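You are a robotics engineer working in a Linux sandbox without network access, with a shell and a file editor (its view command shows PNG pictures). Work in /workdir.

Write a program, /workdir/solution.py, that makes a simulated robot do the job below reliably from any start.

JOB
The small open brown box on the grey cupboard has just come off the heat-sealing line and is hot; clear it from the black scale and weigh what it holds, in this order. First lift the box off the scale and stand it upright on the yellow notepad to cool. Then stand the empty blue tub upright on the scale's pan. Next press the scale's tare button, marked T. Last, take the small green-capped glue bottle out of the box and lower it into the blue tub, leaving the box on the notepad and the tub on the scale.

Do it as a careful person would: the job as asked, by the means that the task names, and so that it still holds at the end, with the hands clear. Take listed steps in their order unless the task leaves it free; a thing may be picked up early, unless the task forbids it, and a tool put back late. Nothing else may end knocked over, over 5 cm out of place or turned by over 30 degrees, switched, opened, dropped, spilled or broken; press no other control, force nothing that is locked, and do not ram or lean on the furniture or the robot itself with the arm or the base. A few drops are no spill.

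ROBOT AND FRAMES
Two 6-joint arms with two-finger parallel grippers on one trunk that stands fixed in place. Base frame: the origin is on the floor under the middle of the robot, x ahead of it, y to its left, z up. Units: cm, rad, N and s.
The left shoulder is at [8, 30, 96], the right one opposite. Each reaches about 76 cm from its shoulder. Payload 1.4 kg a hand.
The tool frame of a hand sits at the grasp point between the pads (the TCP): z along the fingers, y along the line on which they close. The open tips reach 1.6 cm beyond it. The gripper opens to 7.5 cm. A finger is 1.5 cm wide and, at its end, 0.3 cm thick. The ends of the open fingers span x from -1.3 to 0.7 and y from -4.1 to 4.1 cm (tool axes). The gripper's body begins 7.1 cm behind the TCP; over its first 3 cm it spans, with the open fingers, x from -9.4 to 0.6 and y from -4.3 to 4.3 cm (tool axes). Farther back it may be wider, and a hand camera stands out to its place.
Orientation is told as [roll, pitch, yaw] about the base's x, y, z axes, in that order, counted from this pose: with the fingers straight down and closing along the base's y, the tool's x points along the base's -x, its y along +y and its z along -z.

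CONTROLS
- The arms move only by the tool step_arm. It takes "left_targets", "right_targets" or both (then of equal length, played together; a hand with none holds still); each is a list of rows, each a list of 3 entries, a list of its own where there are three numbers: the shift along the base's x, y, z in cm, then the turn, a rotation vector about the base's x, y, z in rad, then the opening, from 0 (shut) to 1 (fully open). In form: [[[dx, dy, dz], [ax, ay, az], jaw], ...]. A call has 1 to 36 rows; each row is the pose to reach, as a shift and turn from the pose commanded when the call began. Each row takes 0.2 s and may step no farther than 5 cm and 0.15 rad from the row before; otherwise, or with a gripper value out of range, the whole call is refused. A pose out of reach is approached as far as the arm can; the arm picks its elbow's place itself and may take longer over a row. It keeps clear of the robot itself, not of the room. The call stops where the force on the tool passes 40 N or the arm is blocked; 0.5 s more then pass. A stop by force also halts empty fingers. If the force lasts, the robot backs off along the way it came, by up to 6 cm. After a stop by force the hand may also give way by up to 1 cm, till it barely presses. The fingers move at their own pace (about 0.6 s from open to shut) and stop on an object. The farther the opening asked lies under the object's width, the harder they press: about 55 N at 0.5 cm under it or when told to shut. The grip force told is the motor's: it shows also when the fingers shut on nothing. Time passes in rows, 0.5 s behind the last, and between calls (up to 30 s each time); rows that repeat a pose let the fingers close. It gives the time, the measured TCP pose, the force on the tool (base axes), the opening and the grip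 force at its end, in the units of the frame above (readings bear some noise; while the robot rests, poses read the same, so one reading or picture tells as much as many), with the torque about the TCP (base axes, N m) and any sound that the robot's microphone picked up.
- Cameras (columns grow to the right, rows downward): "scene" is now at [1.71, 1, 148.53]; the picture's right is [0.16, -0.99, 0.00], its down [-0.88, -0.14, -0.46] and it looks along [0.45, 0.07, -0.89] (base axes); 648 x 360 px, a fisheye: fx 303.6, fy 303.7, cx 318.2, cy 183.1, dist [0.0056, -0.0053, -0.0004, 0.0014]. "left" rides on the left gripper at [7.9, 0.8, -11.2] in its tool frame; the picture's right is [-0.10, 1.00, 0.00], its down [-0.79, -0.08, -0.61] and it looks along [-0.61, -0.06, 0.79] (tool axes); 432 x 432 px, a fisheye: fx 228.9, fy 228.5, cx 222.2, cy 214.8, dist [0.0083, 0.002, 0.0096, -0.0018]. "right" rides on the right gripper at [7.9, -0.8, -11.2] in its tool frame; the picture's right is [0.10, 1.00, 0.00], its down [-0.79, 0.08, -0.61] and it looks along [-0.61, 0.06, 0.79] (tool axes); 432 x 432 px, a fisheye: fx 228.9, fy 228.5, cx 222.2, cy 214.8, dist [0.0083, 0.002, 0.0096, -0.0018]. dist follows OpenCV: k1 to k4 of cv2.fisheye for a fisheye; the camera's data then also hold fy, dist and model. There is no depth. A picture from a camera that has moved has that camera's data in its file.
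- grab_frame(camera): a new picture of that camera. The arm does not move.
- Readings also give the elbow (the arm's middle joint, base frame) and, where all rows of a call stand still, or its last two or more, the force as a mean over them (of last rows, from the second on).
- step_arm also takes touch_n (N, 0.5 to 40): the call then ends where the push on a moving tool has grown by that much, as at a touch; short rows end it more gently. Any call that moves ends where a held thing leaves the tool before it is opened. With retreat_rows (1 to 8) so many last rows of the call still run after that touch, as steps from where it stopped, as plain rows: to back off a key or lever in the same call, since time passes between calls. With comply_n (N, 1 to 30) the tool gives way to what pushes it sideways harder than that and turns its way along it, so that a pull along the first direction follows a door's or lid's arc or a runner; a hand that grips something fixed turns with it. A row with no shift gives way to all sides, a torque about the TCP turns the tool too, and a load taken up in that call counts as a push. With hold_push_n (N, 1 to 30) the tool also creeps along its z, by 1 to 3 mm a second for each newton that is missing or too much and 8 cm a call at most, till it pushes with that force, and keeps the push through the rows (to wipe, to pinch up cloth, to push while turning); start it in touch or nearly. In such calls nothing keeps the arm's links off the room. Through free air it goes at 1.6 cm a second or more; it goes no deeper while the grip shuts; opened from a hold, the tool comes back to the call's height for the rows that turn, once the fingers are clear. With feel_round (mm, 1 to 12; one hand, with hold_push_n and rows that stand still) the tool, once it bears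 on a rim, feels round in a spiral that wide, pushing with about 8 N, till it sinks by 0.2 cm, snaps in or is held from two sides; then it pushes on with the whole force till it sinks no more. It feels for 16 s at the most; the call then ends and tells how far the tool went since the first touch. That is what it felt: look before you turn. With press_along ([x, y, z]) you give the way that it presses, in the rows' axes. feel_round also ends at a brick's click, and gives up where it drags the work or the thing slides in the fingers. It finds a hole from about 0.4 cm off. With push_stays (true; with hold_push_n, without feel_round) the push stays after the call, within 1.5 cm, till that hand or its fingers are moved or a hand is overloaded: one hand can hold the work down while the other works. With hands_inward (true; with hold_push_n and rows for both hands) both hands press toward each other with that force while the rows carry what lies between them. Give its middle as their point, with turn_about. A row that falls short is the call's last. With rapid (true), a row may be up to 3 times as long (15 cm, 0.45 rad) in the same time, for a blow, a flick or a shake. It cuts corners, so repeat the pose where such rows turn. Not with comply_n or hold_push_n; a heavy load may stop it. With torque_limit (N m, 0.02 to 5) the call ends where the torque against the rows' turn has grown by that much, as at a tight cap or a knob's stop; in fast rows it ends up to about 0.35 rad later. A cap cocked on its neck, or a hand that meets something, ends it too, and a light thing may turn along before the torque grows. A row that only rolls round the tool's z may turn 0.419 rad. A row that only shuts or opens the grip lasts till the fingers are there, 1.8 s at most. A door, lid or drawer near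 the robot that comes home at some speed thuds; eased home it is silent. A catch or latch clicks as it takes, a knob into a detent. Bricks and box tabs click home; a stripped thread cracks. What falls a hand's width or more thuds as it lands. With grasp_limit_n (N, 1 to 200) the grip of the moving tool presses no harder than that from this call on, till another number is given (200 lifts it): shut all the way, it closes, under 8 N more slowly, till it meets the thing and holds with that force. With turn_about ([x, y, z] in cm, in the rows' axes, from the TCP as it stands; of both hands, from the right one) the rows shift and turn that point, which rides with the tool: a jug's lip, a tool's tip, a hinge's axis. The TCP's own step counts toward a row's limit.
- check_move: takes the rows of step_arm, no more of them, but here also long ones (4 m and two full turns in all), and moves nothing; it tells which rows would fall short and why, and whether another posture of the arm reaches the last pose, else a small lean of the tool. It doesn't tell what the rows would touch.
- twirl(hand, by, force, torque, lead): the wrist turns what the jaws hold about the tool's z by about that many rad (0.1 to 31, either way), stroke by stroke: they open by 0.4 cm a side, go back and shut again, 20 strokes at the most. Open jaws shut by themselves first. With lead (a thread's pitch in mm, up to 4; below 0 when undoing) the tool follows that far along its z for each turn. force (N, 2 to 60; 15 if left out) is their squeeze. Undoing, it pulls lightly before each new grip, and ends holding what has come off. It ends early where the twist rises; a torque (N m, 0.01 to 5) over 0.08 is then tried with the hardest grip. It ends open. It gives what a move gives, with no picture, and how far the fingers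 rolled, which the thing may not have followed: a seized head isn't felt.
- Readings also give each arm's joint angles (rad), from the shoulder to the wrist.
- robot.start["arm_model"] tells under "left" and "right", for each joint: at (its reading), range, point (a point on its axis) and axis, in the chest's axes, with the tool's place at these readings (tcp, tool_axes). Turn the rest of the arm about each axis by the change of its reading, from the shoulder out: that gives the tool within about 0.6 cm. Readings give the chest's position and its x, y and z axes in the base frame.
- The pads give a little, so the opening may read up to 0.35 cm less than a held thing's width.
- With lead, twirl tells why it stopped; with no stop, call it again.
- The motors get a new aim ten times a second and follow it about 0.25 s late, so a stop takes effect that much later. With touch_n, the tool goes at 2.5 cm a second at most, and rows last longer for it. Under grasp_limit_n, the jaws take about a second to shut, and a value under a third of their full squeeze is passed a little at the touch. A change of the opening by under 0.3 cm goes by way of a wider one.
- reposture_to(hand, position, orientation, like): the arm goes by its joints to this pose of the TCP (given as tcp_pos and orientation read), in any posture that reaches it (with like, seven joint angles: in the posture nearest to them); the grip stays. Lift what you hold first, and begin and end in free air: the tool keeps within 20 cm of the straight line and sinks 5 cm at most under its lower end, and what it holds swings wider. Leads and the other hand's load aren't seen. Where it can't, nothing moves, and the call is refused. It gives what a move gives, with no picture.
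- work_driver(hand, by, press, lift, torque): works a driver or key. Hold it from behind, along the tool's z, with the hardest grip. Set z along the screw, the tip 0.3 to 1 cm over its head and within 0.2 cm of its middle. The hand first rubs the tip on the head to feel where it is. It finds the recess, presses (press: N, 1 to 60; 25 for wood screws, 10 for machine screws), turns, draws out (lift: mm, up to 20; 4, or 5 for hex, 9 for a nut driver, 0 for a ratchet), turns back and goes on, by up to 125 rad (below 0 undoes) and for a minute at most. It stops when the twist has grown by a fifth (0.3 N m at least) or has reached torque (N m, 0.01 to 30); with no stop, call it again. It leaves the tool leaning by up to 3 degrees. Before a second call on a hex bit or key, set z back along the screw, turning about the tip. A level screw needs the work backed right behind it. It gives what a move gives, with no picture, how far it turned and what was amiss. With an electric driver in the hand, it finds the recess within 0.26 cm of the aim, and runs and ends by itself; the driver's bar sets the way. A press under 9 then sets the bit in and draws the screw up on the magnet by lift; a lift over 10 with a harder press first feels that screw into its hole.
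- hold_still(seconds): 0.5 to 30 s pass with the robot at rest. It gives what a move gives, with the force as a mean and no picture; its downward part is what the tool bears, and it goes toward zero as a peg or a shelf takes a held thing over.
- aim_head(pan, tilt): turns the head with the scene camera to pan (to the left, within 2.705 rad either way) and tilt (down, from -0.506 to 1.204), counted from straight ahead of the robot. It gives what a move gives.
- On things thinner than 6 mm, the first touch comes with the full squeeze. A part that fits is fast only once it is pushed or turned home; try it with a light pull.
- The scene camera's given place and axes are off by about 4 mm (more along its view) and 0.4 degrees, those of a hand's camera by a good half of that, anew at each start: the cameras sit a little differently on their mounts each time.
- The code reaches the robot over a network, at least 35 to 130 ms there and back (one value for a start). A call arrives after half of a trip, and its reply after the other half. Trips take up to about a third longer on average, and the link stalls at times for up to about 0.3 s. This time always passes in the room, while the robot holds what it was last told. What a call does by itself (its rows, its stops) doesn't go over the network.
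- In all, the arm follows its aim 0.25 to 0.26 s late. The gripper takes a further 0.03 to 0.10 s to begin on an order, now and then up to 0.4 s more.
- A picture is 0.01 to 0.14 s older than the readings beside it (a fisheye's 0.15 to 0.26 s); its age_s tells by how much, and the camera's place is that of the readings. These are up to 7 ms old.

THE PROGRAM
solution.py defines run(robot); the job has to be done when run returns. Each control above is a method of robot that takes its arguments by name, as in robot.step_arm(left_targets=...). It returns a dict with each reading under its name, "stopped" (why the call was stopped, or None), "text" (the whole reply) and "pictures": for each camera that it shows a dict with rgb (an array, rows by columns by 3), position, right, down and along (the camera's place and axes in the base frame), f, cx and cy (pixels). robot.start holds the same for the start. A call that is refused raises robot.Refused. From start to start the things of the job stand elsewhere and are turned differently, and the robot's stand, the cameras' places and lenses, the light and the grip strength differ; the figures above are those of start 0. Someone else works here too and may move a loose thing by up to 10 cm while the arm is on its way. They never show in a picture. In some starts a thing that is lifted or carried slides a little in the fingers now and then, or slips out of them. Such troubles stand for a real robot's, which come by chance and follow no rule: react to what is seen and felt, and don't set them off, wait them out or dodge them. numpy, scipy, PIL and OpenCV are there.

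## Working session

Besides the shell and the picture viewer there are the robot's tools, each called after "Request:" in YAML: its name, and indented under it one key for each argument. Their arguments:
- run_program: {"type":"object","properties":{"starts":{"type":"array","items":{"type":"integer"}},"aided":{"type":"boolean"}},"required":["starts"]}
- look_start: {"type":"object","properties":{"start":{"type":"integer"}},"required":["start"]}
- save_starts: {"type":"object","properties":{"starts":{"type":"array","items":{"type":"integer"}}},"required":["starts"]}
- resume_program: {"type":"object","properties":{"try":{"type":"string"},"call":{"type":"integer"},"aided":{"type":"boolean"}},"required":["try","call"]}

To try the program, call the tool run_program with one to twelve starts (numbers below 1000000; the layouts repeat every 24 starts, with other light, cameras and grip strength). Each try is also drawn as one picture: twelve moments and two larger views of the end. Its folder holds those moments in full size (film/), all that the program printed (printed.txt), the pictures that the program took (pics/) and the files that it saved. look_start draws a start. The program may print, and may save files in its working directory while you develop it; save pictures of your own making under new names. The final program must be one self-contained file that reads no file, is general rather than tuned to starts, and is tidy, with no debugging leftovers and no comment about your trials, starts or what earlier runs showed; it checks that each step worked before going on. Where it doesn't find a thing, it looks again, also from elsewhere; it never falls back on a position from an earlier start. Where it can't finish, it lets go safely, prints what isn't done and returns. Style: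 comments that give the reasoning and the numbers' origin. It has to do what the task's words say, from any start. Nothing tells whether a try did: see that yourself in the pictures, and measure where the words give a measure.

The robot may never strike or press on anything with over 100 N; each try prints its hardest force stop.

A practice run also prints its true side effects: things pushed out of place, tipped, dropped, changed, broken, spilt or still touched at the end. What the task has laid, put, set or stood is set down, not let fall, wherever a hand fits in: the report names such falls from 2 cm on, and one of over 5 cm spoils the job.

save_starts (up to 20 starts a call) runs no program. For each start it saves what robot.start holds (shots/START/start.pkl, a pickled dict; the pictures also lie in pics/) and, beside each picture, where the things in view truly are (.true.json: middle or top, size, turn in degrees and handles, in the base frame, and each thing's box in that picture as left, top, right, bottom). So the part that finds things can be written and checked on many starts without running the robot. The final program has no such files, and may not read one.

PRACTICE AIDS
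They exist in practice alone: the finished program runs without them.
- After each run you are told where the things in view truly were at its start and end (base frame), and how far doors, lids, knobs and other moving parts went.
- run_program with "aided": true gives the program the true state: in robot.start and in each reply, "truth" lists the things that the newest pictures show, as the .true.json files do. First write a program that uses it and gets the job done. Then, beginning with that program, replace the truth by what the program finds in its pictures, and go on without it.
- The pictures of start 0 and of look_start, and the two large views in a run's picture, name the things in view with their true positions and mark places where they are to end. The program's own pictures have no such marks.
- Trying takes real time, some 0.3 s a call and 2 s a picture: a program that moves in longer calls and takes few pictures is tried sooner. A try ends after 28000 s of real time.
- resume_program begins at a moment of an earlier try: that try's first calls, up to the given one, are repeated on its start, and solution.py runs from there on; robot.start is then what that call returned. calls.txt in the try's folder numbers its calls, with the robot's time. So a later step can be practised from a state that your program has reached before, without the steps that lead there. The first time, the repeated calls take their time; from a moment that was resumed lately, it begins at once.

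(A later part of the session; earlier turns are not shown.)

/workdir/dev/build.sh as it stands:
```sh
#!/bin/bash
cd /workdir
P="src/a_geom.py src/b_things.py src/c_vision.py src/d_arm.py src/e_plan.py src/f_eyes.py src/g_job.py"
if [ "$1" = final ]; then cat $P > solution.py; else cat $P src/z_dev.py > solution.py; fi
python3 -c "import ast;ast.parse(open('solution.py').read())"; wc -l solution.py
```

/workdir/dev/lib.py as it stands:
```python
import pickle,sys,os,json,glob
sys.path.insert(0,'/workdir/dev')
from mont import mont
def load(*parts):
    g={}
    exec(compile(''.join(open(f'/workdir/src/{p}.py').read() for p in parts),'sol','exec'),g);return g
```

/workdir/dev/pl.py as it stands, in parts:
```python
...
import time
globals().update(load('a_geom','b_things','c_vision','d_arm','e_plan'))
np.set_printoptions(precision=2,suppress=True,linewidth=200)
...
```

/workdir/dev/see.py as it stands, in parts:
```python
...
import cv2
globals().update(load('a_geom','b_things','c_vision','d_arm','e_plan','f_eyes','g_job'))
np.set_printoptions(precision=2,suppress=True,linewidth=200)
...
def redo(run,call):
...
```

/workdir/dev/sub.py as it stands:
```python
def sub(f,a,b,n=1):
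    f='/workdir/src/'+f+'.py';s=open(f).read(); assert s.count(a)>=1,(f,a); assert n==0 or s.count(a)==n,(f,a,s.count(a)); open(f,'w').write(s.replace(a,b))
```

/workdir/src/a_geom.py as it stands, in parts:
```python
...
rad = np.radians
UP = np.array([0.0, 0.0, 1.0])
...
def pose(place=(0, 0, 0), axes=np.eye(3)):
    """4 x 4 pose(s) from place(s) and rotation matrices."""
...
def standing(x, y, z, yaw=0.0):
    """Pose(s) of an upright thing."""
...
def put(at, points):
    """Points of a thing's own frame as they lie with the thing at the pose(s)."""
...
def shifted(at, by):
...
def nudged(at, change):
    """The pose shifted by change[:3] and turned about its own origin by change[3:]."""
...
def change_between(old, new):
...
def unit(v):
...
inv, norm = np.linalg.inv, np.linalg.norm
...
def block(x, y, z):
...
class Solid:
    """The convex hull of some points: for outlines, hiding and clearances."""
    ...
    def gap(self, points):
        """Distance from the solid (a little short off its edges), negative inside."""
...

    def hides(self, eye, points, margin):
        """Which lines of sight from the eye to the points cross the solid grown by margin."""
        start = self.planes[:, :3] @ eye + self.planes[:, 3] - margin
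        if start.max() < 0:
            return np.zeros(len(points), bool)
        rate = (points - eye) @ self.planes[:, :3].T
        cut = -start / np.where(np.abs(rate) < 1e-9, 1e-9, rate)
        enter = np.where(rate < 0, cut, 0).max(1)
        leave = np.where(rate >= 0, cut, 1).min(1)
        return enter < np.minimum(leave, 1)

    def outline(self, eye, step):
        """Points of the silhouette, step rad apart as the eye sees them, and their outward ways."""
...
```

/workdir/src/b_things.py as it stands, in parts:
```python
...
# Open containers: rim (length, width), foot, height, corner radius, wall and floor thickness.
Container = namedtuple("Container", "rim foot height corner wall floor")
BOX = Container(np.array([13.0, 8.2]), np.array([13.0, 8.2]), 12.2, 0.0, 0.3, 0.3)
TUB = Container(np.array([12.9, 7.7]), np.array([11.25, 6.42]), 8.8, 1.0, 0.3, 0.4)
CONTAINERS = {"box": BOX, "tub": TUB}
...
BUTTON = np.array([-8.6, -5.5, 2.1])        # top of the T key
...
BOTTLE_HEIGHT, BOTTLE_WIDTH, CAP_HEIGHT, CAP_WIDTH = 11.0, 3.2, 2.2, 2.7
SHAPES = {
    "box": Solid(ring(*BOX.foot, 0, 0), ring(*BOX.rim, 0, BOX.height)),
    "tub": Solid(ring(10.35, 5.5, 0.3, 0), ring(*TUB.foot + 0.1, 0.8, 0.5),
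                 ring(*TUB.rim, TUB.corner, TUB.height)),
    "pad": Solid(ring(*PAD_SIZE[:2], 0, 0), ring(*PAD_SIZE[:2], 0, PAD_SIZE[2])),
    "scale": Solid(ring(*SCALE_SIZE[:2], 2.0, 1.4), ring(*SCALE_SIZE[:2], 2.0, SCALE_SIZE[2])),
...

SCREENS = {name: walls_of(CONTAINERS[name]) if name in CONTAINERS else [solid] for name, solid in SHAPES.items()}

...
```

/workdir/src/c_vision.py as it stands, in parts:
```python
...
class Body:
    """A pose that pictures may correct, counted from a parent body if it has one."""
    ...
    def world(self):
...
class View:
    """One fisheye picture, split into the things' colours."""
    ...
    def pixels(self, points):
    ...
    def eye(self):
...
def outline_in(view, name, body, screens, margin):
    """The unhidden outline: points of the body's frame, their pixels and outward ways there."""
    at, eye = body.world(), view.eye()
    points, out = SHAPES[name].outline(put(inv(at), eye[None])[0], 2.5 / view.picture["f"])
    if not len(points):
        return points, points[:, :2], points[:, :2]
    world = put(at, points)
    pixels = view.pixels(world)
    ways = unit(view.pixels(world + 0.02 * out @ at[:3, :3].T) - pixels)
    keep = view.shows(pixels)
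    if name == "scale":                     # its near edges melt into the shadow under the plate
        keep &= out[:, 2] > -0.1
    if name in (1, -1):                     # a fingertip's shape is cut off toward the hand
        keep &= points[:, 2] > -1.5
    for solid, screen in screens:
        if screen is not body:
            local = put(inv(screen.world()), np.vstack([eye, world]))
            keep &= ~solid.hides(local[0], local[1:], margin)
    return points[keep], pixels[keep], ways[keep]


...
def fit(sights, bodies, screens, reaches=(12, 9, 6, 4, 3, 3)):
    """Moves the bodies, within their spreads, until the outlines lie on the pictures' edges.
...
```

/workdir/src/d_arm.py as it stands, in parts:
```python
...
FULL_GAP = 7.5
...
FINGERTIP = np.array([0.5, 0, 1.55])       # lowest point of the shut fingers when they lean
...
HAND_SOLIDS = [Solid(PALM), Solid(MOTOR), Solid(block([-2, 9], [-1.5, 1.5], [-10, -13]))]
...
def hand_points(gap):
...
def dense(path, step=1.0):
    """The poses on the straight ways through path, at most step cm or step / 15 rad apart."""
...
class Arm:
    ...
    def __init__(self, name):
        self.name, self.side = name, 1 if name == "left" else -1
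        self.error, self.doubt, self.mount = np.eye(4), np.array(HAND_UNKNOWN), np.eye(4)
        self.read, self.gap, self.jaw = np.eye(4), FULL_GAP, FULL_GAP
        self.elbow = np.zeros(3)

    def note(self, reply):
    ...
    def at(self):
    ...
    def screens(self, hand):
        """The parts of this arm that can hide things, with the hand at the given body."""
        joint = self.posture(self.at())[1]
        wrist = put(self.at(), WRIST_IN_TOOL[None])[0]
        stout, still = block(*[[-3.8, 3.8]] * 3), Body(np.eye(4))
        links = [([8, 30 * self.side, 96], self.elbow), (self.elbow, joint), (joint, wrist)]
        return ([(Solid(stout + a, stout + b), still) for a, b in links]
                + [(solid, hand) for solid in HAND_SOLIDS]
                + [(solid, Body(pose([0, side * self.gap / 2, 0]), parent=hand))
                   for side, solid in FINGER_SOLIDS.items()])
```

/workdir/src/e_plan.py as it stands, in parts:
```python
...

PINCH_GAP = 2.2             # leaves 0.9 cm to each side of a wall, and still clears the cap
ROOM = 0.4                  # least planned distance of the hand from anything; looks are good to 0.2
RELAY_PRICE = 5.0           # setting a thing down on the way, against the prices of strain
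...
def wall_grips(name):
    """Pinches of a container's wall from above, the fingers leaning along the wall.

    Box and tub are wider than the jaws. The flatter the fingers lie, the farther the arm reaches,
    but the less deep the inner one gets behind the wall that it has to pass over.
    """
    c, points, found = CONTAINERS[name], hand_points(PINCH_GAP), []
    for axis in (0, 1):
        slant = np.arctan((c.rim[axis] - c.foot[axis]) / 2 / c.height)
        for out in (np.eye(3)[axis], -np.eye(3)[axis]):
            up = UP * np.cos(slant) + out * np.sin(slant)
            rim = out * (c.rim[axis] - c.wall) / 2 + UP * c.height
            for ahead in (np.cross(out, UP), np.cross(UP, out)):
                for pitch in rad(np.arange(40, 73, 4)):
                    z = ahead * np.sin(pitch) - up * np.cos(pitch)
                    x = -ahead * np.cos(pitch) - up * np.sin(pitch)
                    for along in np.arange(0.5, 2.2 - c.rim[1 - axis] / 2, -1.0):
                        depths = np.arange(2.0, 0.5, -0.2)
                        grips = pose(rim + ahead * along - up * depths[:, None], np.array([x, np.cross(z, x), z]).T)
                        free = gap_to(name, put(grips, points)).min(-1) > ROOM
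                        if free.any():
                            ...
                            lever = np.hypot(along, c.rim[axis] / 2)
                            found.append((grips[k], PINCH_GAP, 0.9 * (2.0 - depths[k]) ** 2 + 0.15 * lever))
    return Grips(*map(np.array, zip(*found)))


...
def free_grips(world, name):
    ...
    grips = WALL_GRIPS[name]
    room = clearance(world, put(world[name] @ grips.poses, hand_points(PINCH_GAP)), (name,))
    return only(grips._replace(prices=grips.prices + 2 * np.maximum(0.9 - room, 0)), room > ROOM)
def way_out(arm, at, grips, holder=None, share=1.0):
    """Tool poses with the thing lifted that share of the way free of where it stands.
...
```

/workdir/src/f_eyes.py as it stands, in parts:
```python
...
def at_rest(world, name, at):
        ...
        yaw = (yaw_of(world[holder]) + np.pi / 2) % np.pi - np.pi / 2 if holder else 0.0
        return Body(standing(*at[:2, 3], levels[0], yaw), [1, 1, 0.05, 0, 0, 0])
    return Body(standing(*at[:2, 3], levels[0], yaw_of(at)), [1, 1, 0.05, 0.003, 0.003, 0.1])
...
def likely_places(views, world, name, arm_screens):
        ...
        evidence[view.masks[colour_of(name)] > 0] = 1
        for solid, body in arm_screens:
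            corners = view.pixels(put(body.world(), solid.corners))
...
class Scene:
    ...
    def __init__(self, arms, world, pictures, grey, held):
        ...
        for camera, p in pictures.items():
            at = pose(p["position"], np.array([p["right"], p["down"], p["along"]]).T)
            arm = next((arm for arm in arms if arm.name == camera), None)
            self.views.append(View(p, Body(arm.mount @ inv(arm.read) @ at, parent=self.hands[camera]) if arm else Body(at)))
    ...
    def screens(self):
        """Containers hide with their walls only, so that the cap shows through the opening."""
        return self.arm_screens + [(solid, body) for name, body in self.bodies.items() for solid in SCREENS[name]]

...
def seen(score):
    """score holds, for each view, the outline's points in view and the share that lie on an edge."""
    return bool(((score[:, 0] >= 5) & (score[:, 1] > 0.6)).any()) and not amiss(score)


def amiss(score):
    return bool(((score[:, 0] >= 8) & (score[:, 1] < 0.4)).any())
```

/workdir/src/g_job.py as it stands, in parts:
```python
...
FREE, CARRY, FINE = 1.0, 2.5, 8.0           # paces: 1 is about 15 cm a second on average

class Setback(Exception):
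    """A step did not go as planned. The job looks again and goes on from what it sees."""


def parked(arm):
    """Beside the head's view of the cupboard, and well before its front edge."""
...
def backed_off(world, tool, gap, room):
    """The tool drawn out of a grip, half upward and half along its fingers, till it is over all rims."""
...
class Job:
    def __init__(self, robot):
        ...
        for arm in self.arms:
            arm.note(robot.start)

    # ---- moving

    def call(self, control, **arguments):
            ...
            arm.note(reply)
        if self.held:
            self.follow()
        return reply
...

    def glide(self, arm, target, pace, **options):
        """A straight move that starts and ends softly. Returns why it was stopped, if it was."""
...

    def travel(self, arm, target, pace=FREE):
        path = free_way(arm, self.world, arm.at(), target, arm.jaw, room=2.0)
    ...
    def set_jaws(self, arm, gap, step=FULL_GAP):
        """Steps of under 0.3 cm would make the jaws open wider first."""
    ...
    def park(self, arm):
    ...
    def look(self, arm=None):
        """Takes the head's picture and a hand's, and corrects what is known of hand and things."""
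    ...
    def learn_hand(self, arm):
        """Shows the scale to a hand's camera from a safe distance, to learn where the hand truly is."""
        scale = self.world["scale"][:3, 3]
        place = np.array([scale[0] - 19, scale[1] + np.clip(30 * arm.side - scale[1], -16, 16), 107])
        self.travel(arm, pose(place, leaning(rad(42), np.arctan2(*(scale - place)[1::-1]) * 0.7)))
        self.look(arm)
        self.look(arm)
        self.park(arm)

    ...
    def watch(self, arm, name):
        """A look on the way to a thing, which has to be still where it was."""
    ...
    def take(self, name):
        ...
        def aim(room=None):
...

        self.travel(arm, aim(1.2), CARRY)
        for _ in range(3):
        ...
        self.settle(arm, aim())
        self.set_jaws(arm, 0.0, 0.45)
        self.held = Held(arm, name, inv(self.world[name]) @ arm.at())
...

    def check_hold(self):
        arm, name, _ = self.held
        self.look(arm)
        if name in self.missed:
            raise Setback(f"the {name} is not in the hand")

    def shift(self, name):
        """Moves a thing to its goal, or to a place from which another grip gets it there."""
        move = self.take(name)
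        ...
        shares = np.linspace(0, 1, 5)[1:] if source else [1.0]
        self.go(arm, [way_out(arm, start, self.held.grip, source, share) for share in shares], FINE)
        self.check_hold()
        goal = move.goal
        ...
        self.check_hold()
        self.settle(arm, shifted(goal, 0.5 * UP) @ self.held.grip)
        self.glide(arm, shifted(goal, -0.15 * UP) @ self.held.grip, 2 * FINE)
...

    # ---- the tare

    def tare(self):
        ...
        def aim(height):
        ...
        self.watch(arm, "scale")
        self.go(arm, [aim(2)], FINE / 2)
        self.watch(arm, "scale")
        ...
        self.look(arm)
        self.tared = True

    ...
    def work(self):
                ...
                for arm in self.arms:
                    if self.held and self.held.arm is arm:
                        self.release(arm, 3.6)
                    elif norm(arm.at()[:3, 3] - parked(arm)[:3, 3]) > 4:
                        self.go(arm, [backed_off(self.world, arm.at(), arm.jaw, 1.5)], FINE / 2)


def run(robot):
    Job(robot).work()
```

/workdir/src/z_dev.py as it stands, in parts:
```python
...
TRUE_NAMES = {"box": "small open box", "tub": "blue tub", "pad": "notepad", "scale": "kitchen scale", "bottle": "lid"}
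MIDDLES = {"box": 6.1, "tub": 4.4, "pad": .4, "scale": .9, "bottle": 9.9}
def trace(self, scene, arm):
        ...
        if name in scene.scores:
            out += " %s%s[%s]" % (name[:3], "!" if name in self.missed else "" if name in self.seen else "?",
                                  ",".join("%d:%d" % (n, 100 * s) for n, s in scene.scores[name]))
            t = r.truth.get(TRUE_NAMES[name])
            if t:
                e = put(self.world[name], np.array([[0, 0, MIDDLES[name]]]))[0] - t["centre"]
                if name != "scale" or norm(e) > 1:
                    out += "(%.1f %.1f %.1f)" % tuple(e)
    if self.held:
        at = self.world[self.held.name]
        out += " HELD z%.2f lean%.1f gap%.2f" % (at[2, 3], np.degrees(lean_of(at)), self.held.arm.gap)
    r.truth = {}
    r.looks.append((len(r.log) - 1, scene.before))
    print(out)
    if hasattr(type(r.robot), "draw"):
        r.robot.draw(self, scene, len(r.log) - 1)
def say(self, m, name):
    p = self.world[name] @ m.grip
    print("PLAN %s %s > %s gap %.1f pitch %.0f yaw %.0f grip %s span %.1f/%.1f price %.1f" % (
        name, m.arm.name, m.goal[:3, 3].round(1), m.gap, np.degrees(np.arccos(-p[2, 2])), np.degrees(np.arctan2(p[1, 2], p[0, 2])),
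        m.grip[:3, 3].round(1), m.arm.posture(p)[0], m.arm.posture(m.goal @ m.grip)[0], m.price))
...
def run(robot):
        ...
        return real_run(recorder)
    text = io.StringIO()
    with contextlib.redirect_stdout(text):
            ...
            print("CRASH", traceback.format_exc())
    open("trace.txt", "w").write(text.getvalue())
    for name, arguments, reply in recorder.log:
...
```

```bash
cd /workdir/dev; python3 - <<'E'
from sub import sub
sub('a_geom','''    def hides(self, eye, points, margin):
        """Which lines of sight from the eye to the points cross the solid grown by margin."""
        start = self.planes[:, :3] @ eye + self.planes[:, 3] - margin
        if start.max() < 0:
            return np.zeros(len(points), bool)
        rate = (points - eye) @ self.planes[:, :3].T
        cut = -start / np.where(np.abs(rate) < 1e-9, 1e-9, rate)
        enter = np.where(rate < 0, cut, 0).max(1)
        leave = np.where(rate >= 0, cut, 1).min(1)
        return enter < np.minimum(leave, 1)
''','''    def crossings(self, eye, points, margin=0.0):
        """For the lines from the eye to the points: at what share each enters and leaves each plane."""
        start = self.planes[:, :3] @ eye + self.planes[:, 3] - margin
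        rate = (points - eye) @ self.planes[:, :3].T
        cut = -start / np.where(np.abs(rate) < 1e-9, 1e-9, rate)
        return np.where(rate < 0, cut, 0), np.where(rate >= 0, cut, 1)

    def hides(self, eye, points, margin):
        """Which lines of sight from the eye to the points cross the solid grown by margin."""
        enter, leave = self.crossings(eye, points, margin)
        return (enter.max(1) < np.minimum(leave.min(1), 1)) & (self.gap(eye) > margin)

    def normals_seen(self, eye, points):
        return self.planes[self.crossings(eye, points)[0].argmax(1), :3]
''')
sub('c_vision','''    points, out = SHAPES[name].outline(put(inv(at), eye[None])[0], 2.5 / view.picture["f"])
''','''    solid, own_eye, pixel = SHAPES[name], put(inv(at), eye[None])[0], 1 / view.picture["f"]
    points, out = solid.outline(own_eye, 2.5 * pixel)
''')
sub('c_vision','''    if name in (1, -1):                     # a fingertip's shape is cut off toward the hand
        keep &= points[:, 2] > -1.5
    for solid, screen in screens:
        if screen is not body:
            local = put(inv(screen.world()), np.vstack([eye, world]))
            keep &= ~solid.hides(local[0], local[1:], margin)
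''','''    if name in TIPS:                        # a fingertip's shape is cut off toward the hand
        keep &= points[:, 2] > -1.5
    else:
        # A face seen at under 13 degrees mirrors the room and loses its colour; an opening doesn't.
        sight = points - own_eye
        normals = solid.normals_seen(own_eye, points - 1.5 * pixel * norm(sight, axis=1)[:, None] * out)
        keep &= (-(normals * unit(sight)).sum(1) > 0.22) | ((normals[:, 2] > 0.9) & (name in CONTAINERS))
    for other, screen, vague in screens:
        if screen is not body and keep.any():
            local = put(inv(screen.world()), np.vstack([eye, world[keep]]))
            keep[keep] = ~other.hides(local[0], local[1:], margin + vague * (view.body.parent is None))
''')
sub('d_arm','''        return ([(Solid(stout + a, stout + b), still) for a, b in links]
                + [(solid, hand) for solid in HAND_SOLIDS]
                + [(solid, Body(pose([0, side * self.gap / 2, 0]), parent=hand))
''','''        return ([(Solid(stout + a, stout + b), still, 1.5) for a, b in links]
                + [(solid, hand, 1.5) for solid in HAND_SOLIDS]
                + [(solid, Body(pose([0, side * self.gap / 2, 0]), parent=hand), 0.5)
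''')
sub('d_arm','''        self.elbow = np.zeros(3)
''','''        self.elbow, self.aimed = np.zeros(3), np.eye(4)
''')
sub('b_things','''SCREENS = {''','''TIPS = {"left tip": 1, "right tip": -1}
SHAPES.update({name: Solid(np.vstack([block([0.7], [0, 0.24], [1.42]), block([-0.5], [0, 0.24], [1.5]),
                                      block([0.7, -3.15], [0, 0.89], [-2])]) * [1, side, 1]) for name, side in TIPS.items()})
SCREENS = {''')
sub('b_things','''"rim foot height corner wall floor")
BOX = Container(np.array([13.0, 8.2]), np.array([13.0, 8.2]), 12.2, 0.0, 0.3, 0.3)
TUB = Container(np.array([12.9, 7.7]), np.array([11.25, 6.42]), 8.8, 1.0, 0.3, 0.4)''','''"rim foot height corner wall floor pinch")
BOX = Container(np.array([13.0, 8.2]), np.array([13.0, 8.2]), 12.2, 0.0, 0.3, 0.3, 2.9)
TUB = Container(np.array([12.9, 7.7]), np.array([11.25, 6.42]), 8.8, 1.0, 0.5, 0.4, 3.8)''')
sub('e_plan','''PINCH_GAP = 2.2             # leaves 0.9 cm to each side of a wall, and still clears the cap
''','')
sub('e_plan','''    c, points, found = CONTAINERS[name], hand_points(PINCH_GAP), []
''','''    c, found = CONTAINERS[name], []
    points = np.vstack([hand_points(c.pinch), hand_points(c.wall + 2 * ROOM + 0.1)])
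''')
sub('e_plan','found.append((grips[k], PINCH_GAP,','found.append((grips[k], c.pinch,')
sub('e_plan','hand_points(PINCH_GAP)), (name,))','hand_points(CONTAINERS[name].pinch)), (name,))')
sub('f_eyes','''        for solid, body in arm_screens:''','''        for solid, body, _ in arm_screens:''')
sub('f_eyes','''[(solid, body) for name, body in self.bodies.items()''','''[(solid, body, 0) for name, body in self.bodies.items()''')
sub('f_eyes','''    return bool(((score[:, 0] >= 5) & (score[:, 1] > 0.6)).any()) and not amiss(score)


def amiss(score):
    return bool(((score[:, 0] >= 8) & (score[:, 1] < 0.4)).any())
''','''    return score[:, 0].sum() >= 8 and score[:, 0] @ (score[:, 1] - 0.6) > 0


def amiss(score):
    return score[:, 0].sum() >= 12 and score[:, 0] @ (score[:, 1] - 0.45) < 0


def camera_pose(picture):
    return pose(picture["position"], np.array([picture["right"], picture["down"], picture["along"]]).T)


def mount_of(arm, picture):
    """A hand's camera sits about 2 mm off its given place; the fingertips in its picture tell how."""
    view = View(picture, Body(inv(arm.read) @ camera_pose(picture), [0.25] * 3 + [0.004] * 3))
    light, view.masks, sights = cv2.GaussianBlur(view.rgb.mean(2), (0, 0), 0.7), {}, []
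    for name, side in TIPS.items():
        column, row = view.pixels(np.array([0, side * arm.gap / 2, 1.0])).astype(int)
        around = light[row - 15:row + 15, column - 15:column + 15]
        view.masks[name] = (light < np.percentile(around, [8, 70]).mean()).astype(np.float32)
        sights.append((view, name, Body(pose([0, side * arm.gap / 2, 0]))))
    scores = fit(sights, [view.body], [], (9, 6, 4, 3, 3))
    return view.body.at @ inv(view.body.prior) if min(share for _, share in scores) > 0.7 else None
''')
sub('f_eyes','''            at = pose(p["position"], np.array([p["right"], p["down"], p["along"]]).T)
''','''            at = camera_pose(p)
''')
sub('f_eyes','''        return Body(standing(*at[:2, 3], levels[0], yaw), [1, 1, 0.05, 0, 0, 0])''','''        return Body(standing(*at[:2, 3], levels[0], yaw), [0.5, 0.5, 0.05, 0, 0, 0])''')

sub('g_job','''            arm.note(robot.start)
''','''            arm.note(robot.start)
            arm.aimed = arm.read
''')
s=open('../src/g_job.py').read()
a=s.index('    def glide(');b=s.index('    def travel(')
s=s[:a]+'''    def steer(self, arm, change, pace, **options):
        """Moves the arm's aim along a straight line, starting and ending softly."""
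        # At their fastest the rows step 1.57 times their mean: 4.7 cm or 0.12 rad.
        count = int(pace * max(norm(change[:3]) / 3.0, norm(change[3:]) / 0.075)) + 2
        parts = -(-count // 36)
        shares = (1 - np.cos(np.linspace(0, np.pi, -(-count // parts) + 1)[1:])) / 2 / parts
        rows = [[list(change[:3] * s), list(change[3:] * s), arm.jaw / FULL_GAP] for s in shares]
        for _ in range(parts):
            stopped = self.call("step_arm", **{arm.name + "_targets": rows}, **options)["stopped"]
            arm.aimed = arm.read if stopped else nudged(arm.aimed, change / parts)
            if stopped:
                raise Setback(f"the {arm.name} arm was stopped: {stopped}")

    def go(self, arm, path, pace):
        """Places are aimed at from where the tool reads, which takes out the friction's lag.

        Turns are not: chasing the sticky wrist would only throw the fingertips about.
        """
        for target in path:
            read = target @ inv(arm.error)
            self.steer(arm, np.r_[read[:3, 3] - arm.read[:3, 3], change_between(arm.aimed, read)[3:]], pace)
            self.check_free(arm)

    def check_free(self, arm):
        """The soft arm gives way long before it feels much: a touch shows as more lag than friction makes."""
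        lag = change_between(arm.read, arm.aimed)
        if norm(lag[:3]) > MOST_LAG or norm(lag[3:]) > 0.065:
            raise Setback(f"the {arm.name} hand is held up")

    def settle(self, arm, target, within=0.15):
        """Nudges the aim until the tool has come to the target's place."""
        for _ in range(5):
            off = (target @ inv(arm.error))[:3, 3] - arm.read[:3, 3]
            if norm(off * [1, 1, 0.6]) < within:
                break
            self.steer(arm, np.r_[0.8 * off, 0, 0, 0], FINE)
            self.check_free(arm)

    def creep(self, arm, target, within=0.15):
        """Goes in short steps, each aimed anew, so that friction can't take the tool off its line."""
        self.go(arm, dense([arm.at(), target], 1.3)[1:], FINE / 2)
        self.settle(arm, target, within)

    def relax(self, arm):
        """Brings the aim back to the tool, so that it neither presses nor sinks when it is let go."""
        self.steer(arm, change_between(arm.aimed, arm.read), FREE)

'''+s[b:]
a=s.index('        self.travel(arm, aim(1.2), CARRY)');b=s.index('        self.set_jaws(arm, 0.0, 0.45)')
s=s[:a]+'''        self.travel(arm, aim(2.2), CARRY)
        self.watch(arm, name)
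        self.creep(arm, aim(0.7), 0.25)
        self.watch(arm, name)
        self.settle(arm, aim(0.6), 0.25)
        self.creep(arm, aim())
        self.watch(arm, name)
        self.settle(arm, aim(), 0.2)
'''+s[b:]
a=s.index('    def check_hold(');b=s.index('    def shift(')
s=s[:a]+'''    def check_hold(self):
        arm, name, _ = self.held
        if arm.gap < (CAP_WIDTH - 0.8 if name == "bottle" else 0.08):
            self.held = None
            raise Setback(f"the {name} is not in the hand")
        self.look(arm)

'''+s[b:]
a=s.index('''        self.settle(arm, shifted(goal, 0.5 * UP)''');b=s.index('    # ---- the tare')
s=s[:a]+'''        self.set_down(goal)
        self.check_hold()
        self.release(arm, max(move.gap, 3.6) if name == "bottle" else move.gap)

    def set_down(self, goal):
        """Lowers the held thing upright onto its place, until the arm's lag shows that it bears."""
        arm, name, grip = self.held
        self.go(arm, [shifted(goal, 0.6 * UP) @ grip], FINE)
        self.settle(arm, shifted(goal, 0.5 * UP) @ grip, 0.3)
        for _ in range(10):
            height, lag = self.world[name][2, 3] - goal[2, 3], arm.read[2, 3] - arm.aimed[2, 3]
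            print("   lower %.2f lag %.2f" % (height, lag))
            if height < -0.5 or lag > (1.5 if height < 0.3 else MOST_LAG):
                break
            self.steer(arm, np.r_[-0.4 * UP, 0, 0, 0], FINE)
        self.relax(arm)

    def release(self, arm, gap):
        self.held = None
        self.set_jaws(arm, gap, 0.45)
        self.creep(arm, backed_off(self.world, arm.at(), gap, 1.5), 0.6)

'''+s[b:]
a=s.index('''        self.go(arm, [aim(2)], FINE / 2)''');b=s.index('        self.tared = True')
s=s[:a]+'''        self.go(arm, [aim(2.5)], CARRY)
        self.watch(arm, "scale")
        self.creep(arm, aim(0.3))
        self.look(arm)
        for _ in range(6):
            self.steer(arm, np.r_[-0.7 * UP, 0, 0, 0], FINE)
            print("   press", (inv(self.world["scale"]) @ arm.at() @ np.r_[FINGERTIP, 1])[:3] - BUTTON, arm.read[2, 3] - arm.aimed[2, 3])
            self.look(arm)
        self.relax(arm)
        self.go(arm, [aim(2.5), nudged(aim(7), np.r_[-3, 0, 0, 0, 0, 0])], CARRY)
        self.look(arm)
'''+s[b:]
s=s.replace('''                    if self.held and self.held.arm is arm:
                        self.release(arm, 3.6)
                    elif norm(arm.at()[:3, 3] - parked(arm)[:3, 3]) > 4:
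                        self.go(arm, [backed_off(self.world, arm.at(), arm.jaw, 1.5)], FINE / 2)
''','''                    if self.held and self.held.arm is arm:
                        return
                    elif norm(arm.at()[:3, 3] - parked(arm)[:3, 3]) > 4:
                        self.relax(arm)
                        self.set_jaws(arm, max(arm.jaw, 3.0))
                        self.go(arm, [shifted(backed_off(self.world, arm.at(), arm.jaw, 1.5), 2 * UP)], FINE / 2)
''')
s=s.replace('''        scale = self.world["scale"][:3, 3]
        place =''','''        mount = mount_of(arm, self.robot.grab_frame(camera=arm.name)["pictures"][arm.name])
        print("mount", mount if mount is None else change_between(np.eye(4), mount).round(3))
        arm.mount = arm.mount if mount is None else mount
        scale = self.world["scale"][:3, 3]
        place =''').replace('''        self.look(arm)
        self.look(arm)
        self.park(arm)''','''        self.look(arm)
        self.park(arm)''')
s=s.replace('''

class Setback''','''MOST_LAG = 2.4                              # friction holds the free tool up to 1.5 cm behind its aim


class Setback''')
s=s.replace('''        self.go(arm, [way_out(arm, start, self.held.grip, source, share) for share in shares], FINE)
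''','''        path = [way_out(arm, start, self.held.grip, source, share) for share in shares]
        self.go(arm, path, FINE)
        self.settle(arm, path[-1], 0.4)
''')
open('../src/g_job.py','w').write(s)
sub('z_dev','''    if self.held:
        at''','''    if arm:
        out += " lag%s" % change_between(arm.aimed, arm.read)[:3].round(1)
        if getattr(self, "plan", None):
            c = change_between(self.world[self.plan[0]] @ self.plan[1].grip, arm.at())
            out += " off%s/%.0f" % (np.array([c[:3] @ unit(arm.at()[:3, 2] * [1, 1, 0]), c[:3] @ arm.at()[:3, 1], c[2]]).round(2), np.degrees(norm(c[3:])))
    if self.held:
        at''')
sub('z_dev','''    p = self.world[name] @ m.grip
''','''    p = self.world[name] @ m.grip
    self.plan = name, m
''')
sub('z_dev','''            out += " %s%s[%s]" % (name[:3], "!" if name in self.missed else "" if name in self.seen else "?",
                                  ",".join("%d:%d" % (n, 100 * s) for n, s in scene.scores[name]))
            t = r.truth.get(TRUE_NAMES[name])
            if t:
                e = put(self.world[name], np.array([[0, 0, MIDDLES[name]]]))[0] - t["centre"]
                if name != "scale" or norm(e) > 1:
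                    out += "(%.1f %.1f %.1f)" % tuple(e)
''','''            t = r.truth.get(TRUE_NAMES[name])
            e = t and put(self.world[name], np.array([[0, 0, MIDDLES[name]]]))[0] - t["centre"]
            if t and name == "scale" and not hasattr(r, "bias"):
                r.bias = e
            e = t and e - getattr(r, "bias", 0)
            score = scene.scores[name]
            if name in self.missed or getattr(self, "plan", [0])[0] == name or (t and norm(e) > 0.7) or score[:, 0] @ (score[:, 1] - .7) < -2:
                out += " %s%s[%s]" % (name[:3], "!" if name in self.missed else "" if name in self.seen else "?",
                                      ",".join("%d:%d" % (n, 100 * s) for n, s in score))
                if t:
                    out += "(%.1f %.1f %.1f%s)" % (*e, " tilt%d" % t["tilt"] if t.get("tilt") else "")
''')
sub('z_dev','''    open("trace.txt"''','''    text.write("real %.0f s, own %.0f s\\n" % (time.time() - began, time.process_time()))
    open("trace.txt"''')
sub('z_dev','''    text = io.StringIO()''','''    text, began = io.StringIO(), time.time()''')
E
cd ..; dev/build.sh; python3 dev/pl.py 0 4 5 15 | cut -c1-250; python3 - <<'E'
import sys;sys.path.insert(0,'dev')
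from see import *
import time
for c in (28,32,38,44,65,86,144,152,157,173,182,205):
    t=time.time();sc,s_,m,T=redo('4',c)
    print(c,' '.join('%s%s[%s]'%(n[:3],'!' if n in m else '' if n in s_ else '?',','.join('%d:%d'%(a,100*b) for a,b in s)) for n,s in sc.scores.items()),(sc.world()['bottle'][:2,3]-sc.world()['box'][:2,3]).round(2),sc.world()['tub'][:2,3].round(1),'%.1fs'%(time.time()-t))
E
```

```text
1416 solution.py
28 sca[27:100,70:97] pad[0:0,79:100] box[26:96,88:90] tub[54:100,67:91] bot[0:0,24:100] [0.23 0.12] [75.3 27.3] 0.8s
32 sca[25:100,62:100] pad[0:0,63:98] box[26:88,143:84] tub[54:100,47:100] bot?[0:0,7:85] [-0.05  0.1 ] [75.3 27.3] 0.9s
38 sca[25:100,64:100] pad[0:0,67:100] box[25:92,107:93] tub[54:100,41:100] bot?[0:0,0:0] [-1.01 -0.02] [75.3 27.3] 0.4s
44 sca[26:100,58:100] pad[0:0,62:100] box[25:84,113:96] tub[54:100,42:100] bot![0:0,14:42] [-1.52  0.13] [75.3 27.3] 1.5s
65 sca[25:100,54:100] pad[0:0,53:100] tub[54:100,38:100] box[26:88,113:94] bot?[0:0,0:0] [0.04 0.15] [75.3 27.3] 0.4s
86 sca[25:100,50:100] pad[0:0,52:100] tub[54:100,38:100] bot?[0:0,0:0] box[26:88,111:95] [0.08 0.22] [75.3 27.3] 0.4s
144 sca[26:100,56:100] pad[0:0,46:100] tub[54:100,0:0] box[26:88,122:95] bot?[0:0,0:0] [-0.1  0.1] [75.3 27.3] 0.4s
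152 sca[25:100,60:100] tub[54:100,5:100] box[35:94,156:98] bot?[0:0,0:0] pad[0:0,56:100] [-0.06  0.06] [75.3 27.3] 0.4s
157 sca[61:100,0:0] tub[54:100,0:0] box[4:0,158:99] bot?[0:0,0:0] pad[43:97,73:83] [0.06 0.07] [75.3 27.3] 1.6s
173 sca[61:100,17:11] bot[14:100,0:0] pad[78:98,9:77] box[46:100,0:0] tub![5:0,114:44] [-0.01  0.01] [75.1 27.1] 1.8s
182 bot[14:100,0:0] pad[79:100,0:0] box[46:100,0:0] sca[61:100,0:0] tub[0:0,109:91] [ 0.04 -0.02] [65.9 32.9] 0.4s
205 bot[14:100,0:0] pad[79:98,0:0] box[46:100,0:0] sca[61:100,0:0] tub[0:0,172:82] [ 0.03 -0.01] [66.3 32.7] 0.3sTraceback (most recent call last):
  File "/workdir/dev/pl.py", line 19, in <module>
    arms=[Arm('left'),Arm('right')]
          ~~~^^^^^^^^
  File "sol", line 448, in __init__
NameError: name 'HAND_UNKNOWN' is not defined
```

```bash
cd /workdir; sed -i "s/load('a_geom','b_things','c_vision','d_arm','e_plan')/load('a_geom','b_things','c_vision','d_arm','e_plan','f_eyes','g_job')/" dev/pl.py; python3 dev/pl.py 0 4 5 15 | cut -c1-250; cat src/g_job.py
```

```text
0 box l>pad m2.8 p68 d0.6 s39.6/48.5 (9.6) | tub l>pan p64 d0.6 s49.7/39.3 (9.5) | bottle r>table g5.0 p44 d1.1 s43.7/47.0 (5.8) | bottle l>tub g5.0 p60 d1.0 s43.4/41.7 (0.0) 3s
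4 box r>pad m4.4 p52 d1.4 s46.6/47.0 (3.3) | tub l>pan p60 d1.0 s47.7/47.4 (4.1) | bottle r>tub g4.2 p48 d0.7 s45.0/48.2 (1.8) 2s
5 box l>pad m2.7 p60 d1.4 s43.8/47.3 (6.9) | tub l>pan p48 d2.0 s47.1/45.4 (5.4) | bottle l>tub g3.4 p60 d0.2 s49.0/43.1 (4.4) 2s
15 box r>pad m6.4 p52 d1.4 s47.5/45.4 (4.0) | tub l>pan p60 d1.0 s47.2/46.7 (4.9) | bottle r>tub g3.4 p52 d0.7 s47.4/49.1 (3.0) 2s


# ------------------------------------------------------------------ the job

Held = namedtuple("Held", "arm name grip")
FREE, CARRY, FINE = 1.0, 2.5, 8.0           # paces: 1 is about 15 cm a second on average
MOST_LAG = 2.4                              # friction holds the free tool up to 1.5 cm behind its aim


class Setback(Exception):
    """A step did not go as planned. The job looks again and goes on from what it sees."""


def parked(arm):
    """Beside the head's view of the cupboard, and well before its front edge."""
    return pose([34, 44 * arm.side, 106], leaning(0.9, 0.0))


def lookout(arm, world, tool, gap):
    """A pose behind and above a grip, from which the hand's camera sees into things."""
    ahead = unit(tool[:3, 2] * [1, 1, 0])
    home = unit(([6, 30 * arm.side, 0] - tool[:3, 3]) * [1, 1, 0])
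    over = max(np.arccos(-tool[2, 2]) - rad(46), 0)
    for rise, back, dip in itertools.product((8, 6.5, 5), (8, 11), (over, over / 2, 0)):
        at = nudged(tool, np.r_[rise * UP + back * unit(home - 2 * ahead), dip * np.cross(UP, ahead)])
        if np.isfinite(arm.strain(at)) and clearance(world, put(at, hand_points(gap))) > 1.5:
            return at
    return shifted(tool, 5 * UP + 9 * home)


def backed_off(world, tool, gap, room):
    """The tool drawn out of a grip, half upward and half along its fingers, till it is over all rims."""
    way = unit(UP - tool[:3, 2])
    filled = [(SHAPES[name], inv(world[name])) for name in ("box", "tub", "bottle")]
    for far in np.arange(1, 12, 0.25):
        points = put(shifted(tool, far * way), hand_points(gap))
        if min(solid.gap(put(frame, points)).min() for solid, frame in filled) > room:
            break
    return shifted(tool, far * way)


class Job:
    def __init__(self, robot):
        self.robot, self.arms = robot, [Arm("left"), Arm("right")]
        self.world, self.grey, self.seen, self.missed = {}, {}, set(), set()
        self.held, self.tared = None, False
        for arm in self.arms:
            arm.note(robot.start)
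            arm.aimed = arm.read

    # ---- moving

    def call(self, control, **arguments):
        reply = getattr(self.robot, control)(**arguments)
        for arm in self.arms:
            arm.note(reply)
        if self.held:
            self.follow()
        return reply

    def follow(self):
        """The held thing and its content go with the hand."""
        arm, name, grip = self.held
        change = arm.at() @ inv(grip) @ inv(self.world[name])
        for rider in {name} | ({"bottle"} if holder_of(self.world, self.world["bottle"]) == name else set()):
            self.world[rider] = change @ self.world[rider]

    def steer(self, arm, change, pace, **options):
        """Moves the arm's aim along a straight line, starting and ending softly."""
        # At their fastest the rows step 1.57 times their mean: 4.7 cm or 0.12 rad.
        count = int(pace * max(norm(change[:3]) / 3.0, norm(change[3:]) / 0.075)) + 2
        parts = -(-count // 36)
        shares = (1 - np.cos(np.linspace(0, np.pi, -(-count // parts) + 1)[1:])) / 2 / parts
        rows = [[list(change[:3] * s), list(change[3:] * s), arm.jaw / FULL_GAP] for s in shares]
        for _ in range(parts):
            stopped = self.call("step_arm", **{arm.name + "_targets": rows}, **options)["stopped"]
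            arm.aimed = arm.read if stopped else nudged(arm.aimed, change / parts)
            if stopped:
                raise Setback(f"the {arm.name} arm was stopped: {stopped}")

    def go(self, arm, path, pace):
        """Places are aimed at from where the tool reads, which takes out the friction's lag.

        Turns are not: chasing the sticky wrist would only throw the fingertips about.
        """
        for target in path:
            read = target @ inv(arm.error)
            self.steer(arm, np.r_[read[:3, 3] - arm.read[:3, 3], change_between(arm.aimed, read)[3:]], pace)
            self.check_free(arm)

    def check_free(self, arm):
        """The soft arm gives way long before it feels much: a touch shows as more lag than friction makes."""
        lag = change_between(arm.read, arm.aimed)
        if norm(lag[:3]) > MOST_LAG or norm(lag[3:]) > 0.065:
            raise Setback(f"the {arm.name} hand is held up")

    def settle(self, arm, target, within=0.15):
        """Nudges the aim until the tool has come to the target's place."""
        for _ in range(5):
            off = (target @ inv(arm.error))[:3, 3] - arm.read[:3, 3]
            if norm(off * [1, 1, 0.6]) < within:
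                break
            self.steer(arm, np.r_[0.8 * off, 0, 0, 0], FINE)
            self.check_free(arm)

    def creep(self, arm, target, within=0.15):
        """Goes in short steps, each aimed anew, so that friction can't take the tool off its line."""
        self.go(arm, dense([arm.at(), target], 1.3)[1:], FINE / 2)
        self.settle(arm, target, within)

    def relax(self, arm):
        """Brings the aim back to the tool, so that it neither presses nor sinks when it is let go."""
        self.steer(arm, change_between(arm.aimed, arm.read), FREE)

    def travel(self, arm, target, pace=FREE):
        path = free_way(arm, self.world, arm.at(), target, arm.jaw, room=2.0)
        if path is None:
            raise Setback(f"there is no free way for the {arm.name} hand")
        self.go(arm, path, pace)

    def set_jaws(self, arm, gap, step=FULL_GAP):
        """Steps of under 0.3 cm would make the jaws open wider first."""
        count = max(int(abs(gap - arm.jaw) / step), 1)
        gaps = list(np.linspace(arm.jaw, gap, count + 1)[1:]) + [gap]
        arm.jaw = gap
        return self.call("step_arm", **{arm.name + "_targets": [[[0, 0, 0], [0, 0, 0], g / FULL_GAP] for g in gaps]})

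    def park(self, arm):
        target = parked(arm)
        if norm(change_between(arm.at(), target)[:3]) > 4:
            path = free_way(arm, self.world, arm.at(), target, arm.jaw, room=2.0) if self.world else None
            self.go(arm, path or [target], FREE)

    # ---- looking

    def look(self, arm=None):
        """Takes the head's picture and a hand's, and corrects what is known of hand and things."""
        self.call("hold_still", seconds=0.5)            # pictures are up to 0.26 s old
        pictures = {}
        for camera in ("scene", arm.name) if arm else ("scene",):
            pictures[camera] = self.robot.grab_frame(camera=camera)["pictures"][camera]
        scene = Scene(self.arms, self.world, pictures, self.grey, self.held)
        first = arm and arm.doubt[0] > HAND_KNOWN[0]
        self.seen, self.missed = scene.explain((30, 25, 20, 16) * bool(first) + (12, 9, 6, 4, 3, 3))
        self.world = scene.world()
        if arm and any(scene.scores[name][1, 0] * scene.scores[name][1, 1] > 25 for name in self.seen):
            arm.error, arm.doubt = inv(arm.read) @ scene.hands[arm.name].at, np.array(HAND_KNOWN)
        if self.held:
            self.held = self.held._replace(grip=inv(scene.bodies[self.held.name].at))
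        self.trace(scene, arm)
        return scene

    def trace(self, scene, arm):
        pass

    def survey(self):
        """Finds all things with the arms out of the way."""
        for arm in self.arms:
            self.park(arm)
        self.look()
        if len(self.seen) < len(THINGS):
            raise Setback("not seen: " + ", ".join(set(THINGS) - self.seen))

    def learn_hand(self, arm):
        """Shows the scale to a hand's camera from a safe distance, to learn where the hand truly is."""
        mount = mount_of(arm, self.robot.grab_frame(camera=arm.name)["pictures"][arm.name])
        print("mount", mount if mount is None else change_between(np.eye(4), mount).round(3))
        arm.mount = arm.mount if mount is None else mount
        scale = self.world["scale"][:3, 3]
        place = np.array([scale[0] - 19, scale[1] + np.clip(30 * arm.side - scale[1], -16, 16), 107])
        self.travel(arm, pose(place, leaning(rad(42), np.arctan2(*(scale - place)[1::-1]) * 0.7)))
        self.look(arm)
        self.park(arm)

    # ---- moving a thing

    def watch(self, arm, name):
        """A look on the way to a thing, which has to be still where it was."""
        before = self.world[name]
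        self.look(arm)
        change = change_between(before, self.world[name])
        if name in self.missed or norm(change[:3]) > 1.5 or (name != "bottle" and abs(np.sin(change[5])) > 0.15):
            raise Setback(f"the {name} is not where it was")

    def take(self, name):
        move = plan_move(self.arms, self.world, name)
        if move is None:
            raise Setback(f"no grip of the {name} is in reach")
        arm = move.arm
        self.set_jaws(arm, move.gap)
        self.travel(arm, lookout(arm, self.world, self.world[name] @ move.grip, move.gap))
        self.watch(arm, name)
        move = plan_move(self.arms, self.world, name, only_arm=arm)
        if move is None:
            raise Setback(f"no grip of the {name} is in reach")
        self.say(move, name)
        if abs(move.gap - arm.jaw) > 0.1:
            self.set_jaws(arm, move.gap)

        def aim(room=None):
            tool = self.world[name] @ move.grip
            return backed_off(self.world, tool, move.gap, room) if room else tool

        self.travel(arm, aim(2.2), CARRY)
        self.watch(arm, name)
        self.creep(arm, aim(0.7), 0.25)
        self.watch(arm, name)
        self.settle(arm, aim(0.6), 0.25)
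        self.creep(arm, aim())
        self.watch(arm, name)
        self.settle(arm, aim(), 0.2)
        self.set_jaws(arm, 0.0, 0.45)
        self.held = Held(arm, name, inv(self.world[name]) @ arm.at())
        return move

    def say(self, move, name):
        pass

    def check_hold(self):
        arm, name, _ = self.held
        if arm.gap < (CAP_WIDTH - 0.8 if name == "bottle" else 0.08):
            self.held = None
            raise Setback(f"the {name} is not in the hand")
        self.look(arm)

    def shift(self, name):
        """Moves a thing to its goal, or to a place from which another grip gets it there."""
        move = self.take(name)
        arm, start, source = move.arm, self.world[name], holder_at(self.world, name, self.world[name])
        shares = np.linspace(0, 1, 5)[1:] if source else [1.0]
        path = [way_out(arm, start, self.held.grip, source, share) for share in shares]
        self.go(arm, path, FINE)
        self.settle(arm, path[-1], 0.4)
        self.check_hold()
        goal = move.goal
        path = carrying_way(arm, self.world, name, arm.at(), self.held.grip, goal)
        if path is None:
            raise Setback(f"there is no free way for the {name}")
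        self.go(arm, path, CARRY)
        self.check_hold()
        holder = holder_at(self.world, name, goal)
        shares = (1, 0.75, 0.5, 0.25, 0.08) if holder else (1, 0.4)
        self.go(arm, [way_out(arm, goal, self.held.grip, holder, share) for share in shares], FINE)
        self.check_hold()
        self.set_down(goal)
        self.check_hold()
        self.release(arm, max(move.gap, 3.6) if name == "bottle" else move.gap)

    def set_down(self, goal):
        """Lowers the held thing upright onto its place, until the arm's lag shows that it bears."""
        arm, name, grip = self.held
        self.go(arm, [shifted(goal, 0.6 * UP) @ grip], FINE)
        self.settle(arm, shifted(goal, 0.5 * UP) @ grip, 0.3)
        for _ in range(10):
            height, lag = self.world[name][2, 3] - goal[2, 3], arm.read[2, 3] - arm.aimed[2, 3]
            print("   lower %.2f lag %.2f" % (height, lag))
            if height < -0.5 or lag > (1.5 if height < 0.3 else MOST_LAG):
                break
            self.steer(arm, np.r_[-0.4 * UP, 0, 0, 0], FINE)
        self.relax(arm)

    def release(self, arm, gap):
        self.held = None
        self.set_jaws(arm, gap, 0.45)
        self.creep(arm, backed_off(self.world, arm.at(), gap, 1.5), 0.6)

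    # ---- the tare

    def tare(self):
        best = None
        for arm in self.arms:
            pitch, yaw = [a.ravel() for a in np.meshgrid(rad(np.arange(20, 51, 5)), rad(np.arange(-60, 61, 10)))]
            axes = leaning(pitch, yaw)
            grips = pose(BUTTON - axes @ FINGERTIP, axes)
            tools = self.world["scale"] @ grips
            room = clearance(self.world, put(tools, hand_points(0.0)), ("scale",))
            prices = arm.strain(shifted(tools, 3 * UP)) + (pitch - rad(30)) ** 2 + 0.3 * yaw ** 2 + np.maximum(3 - room, 0) ** 2
            if best is None or prices.min() < best[0]:
                best = prices.min(), arm, grips[np.argmin(prices)]
        _, arm, grip = best

        def aim(height):
            return shifted(self.world["scale"] @ grip, height * UP)

        self.set_jaws(arm, 0.0)
        self.travel(arm, nudged(aim(7), np.r_[-3, 0, 0, 0, 0, 0]))
        self.watch(arm, "scale")
        self.go(arm, [aim(2.5)], CARRY)
        self.watch(arm, "scale")
        self.creep(arm, aim(0.3))
        self.look(arm)
        for _ in range(6):
            self.steer(arm, np.r_[-0.7 * UP, 0, 0, 0], FINE)
            print("   press", (inv(self.world["scale"]) @ arm.at() @ np.r_[FINGERTIP, 1])[:3] - BUTTON, arm.read[2, 3] - arm.aimed[2, 3])
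            self.look(arm)
        self.relax(arm)
        self.go(arm, [aim(2.5), nudged(aim(7), np.r_[-3, 0, 0, 0, 0, 0])], CARRY)
        self.look(arm)
        self.tared = True

    # ---- the whole

    def next_step(self):
        world = self.world
        if margin_on("pad", world["pad"], "box", world["box"]) < 0.2:
            return "box"
        if margin_on("scale", world["scale"], "tub", world["tub"]) < -0.3:
            return "tub"
        if not self.tared:
            return "tare"
        if holder_of(world, world["bottle"]) != "tub":
            return "bottle"
        return None

    def work(self):
        self.call("aim_head", pan=0.1, tilt=0.75)
        self.survey()
        for arm in self.arms:
            self.learn_hand(arm)
        for _ in range(12):
            try:
                self.survey()
                step = self.next_step()
                if step is None:
                    return
                self.tare() if step == "tare" else self.shift(step)
            except Setback as reason:
                print("Setback:", reason)
                for arm in self.arms:
                    if self.held and self.held.arm is arm:
                        return
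                    elif norm(arm.at()[:3, 3] - parked(arm)[:3, 3]) > 4:
                        self.relax(arm)
                        self.set_jaws(arm, max(arm.jaw, 3.0))
                        self.go(arm, [shifted(backed_off(self.world, arm.at(), arm.jaw, 1.5), 2 * UP)], FINE / 2)


def run(robot):
    Job(robot).work()
```

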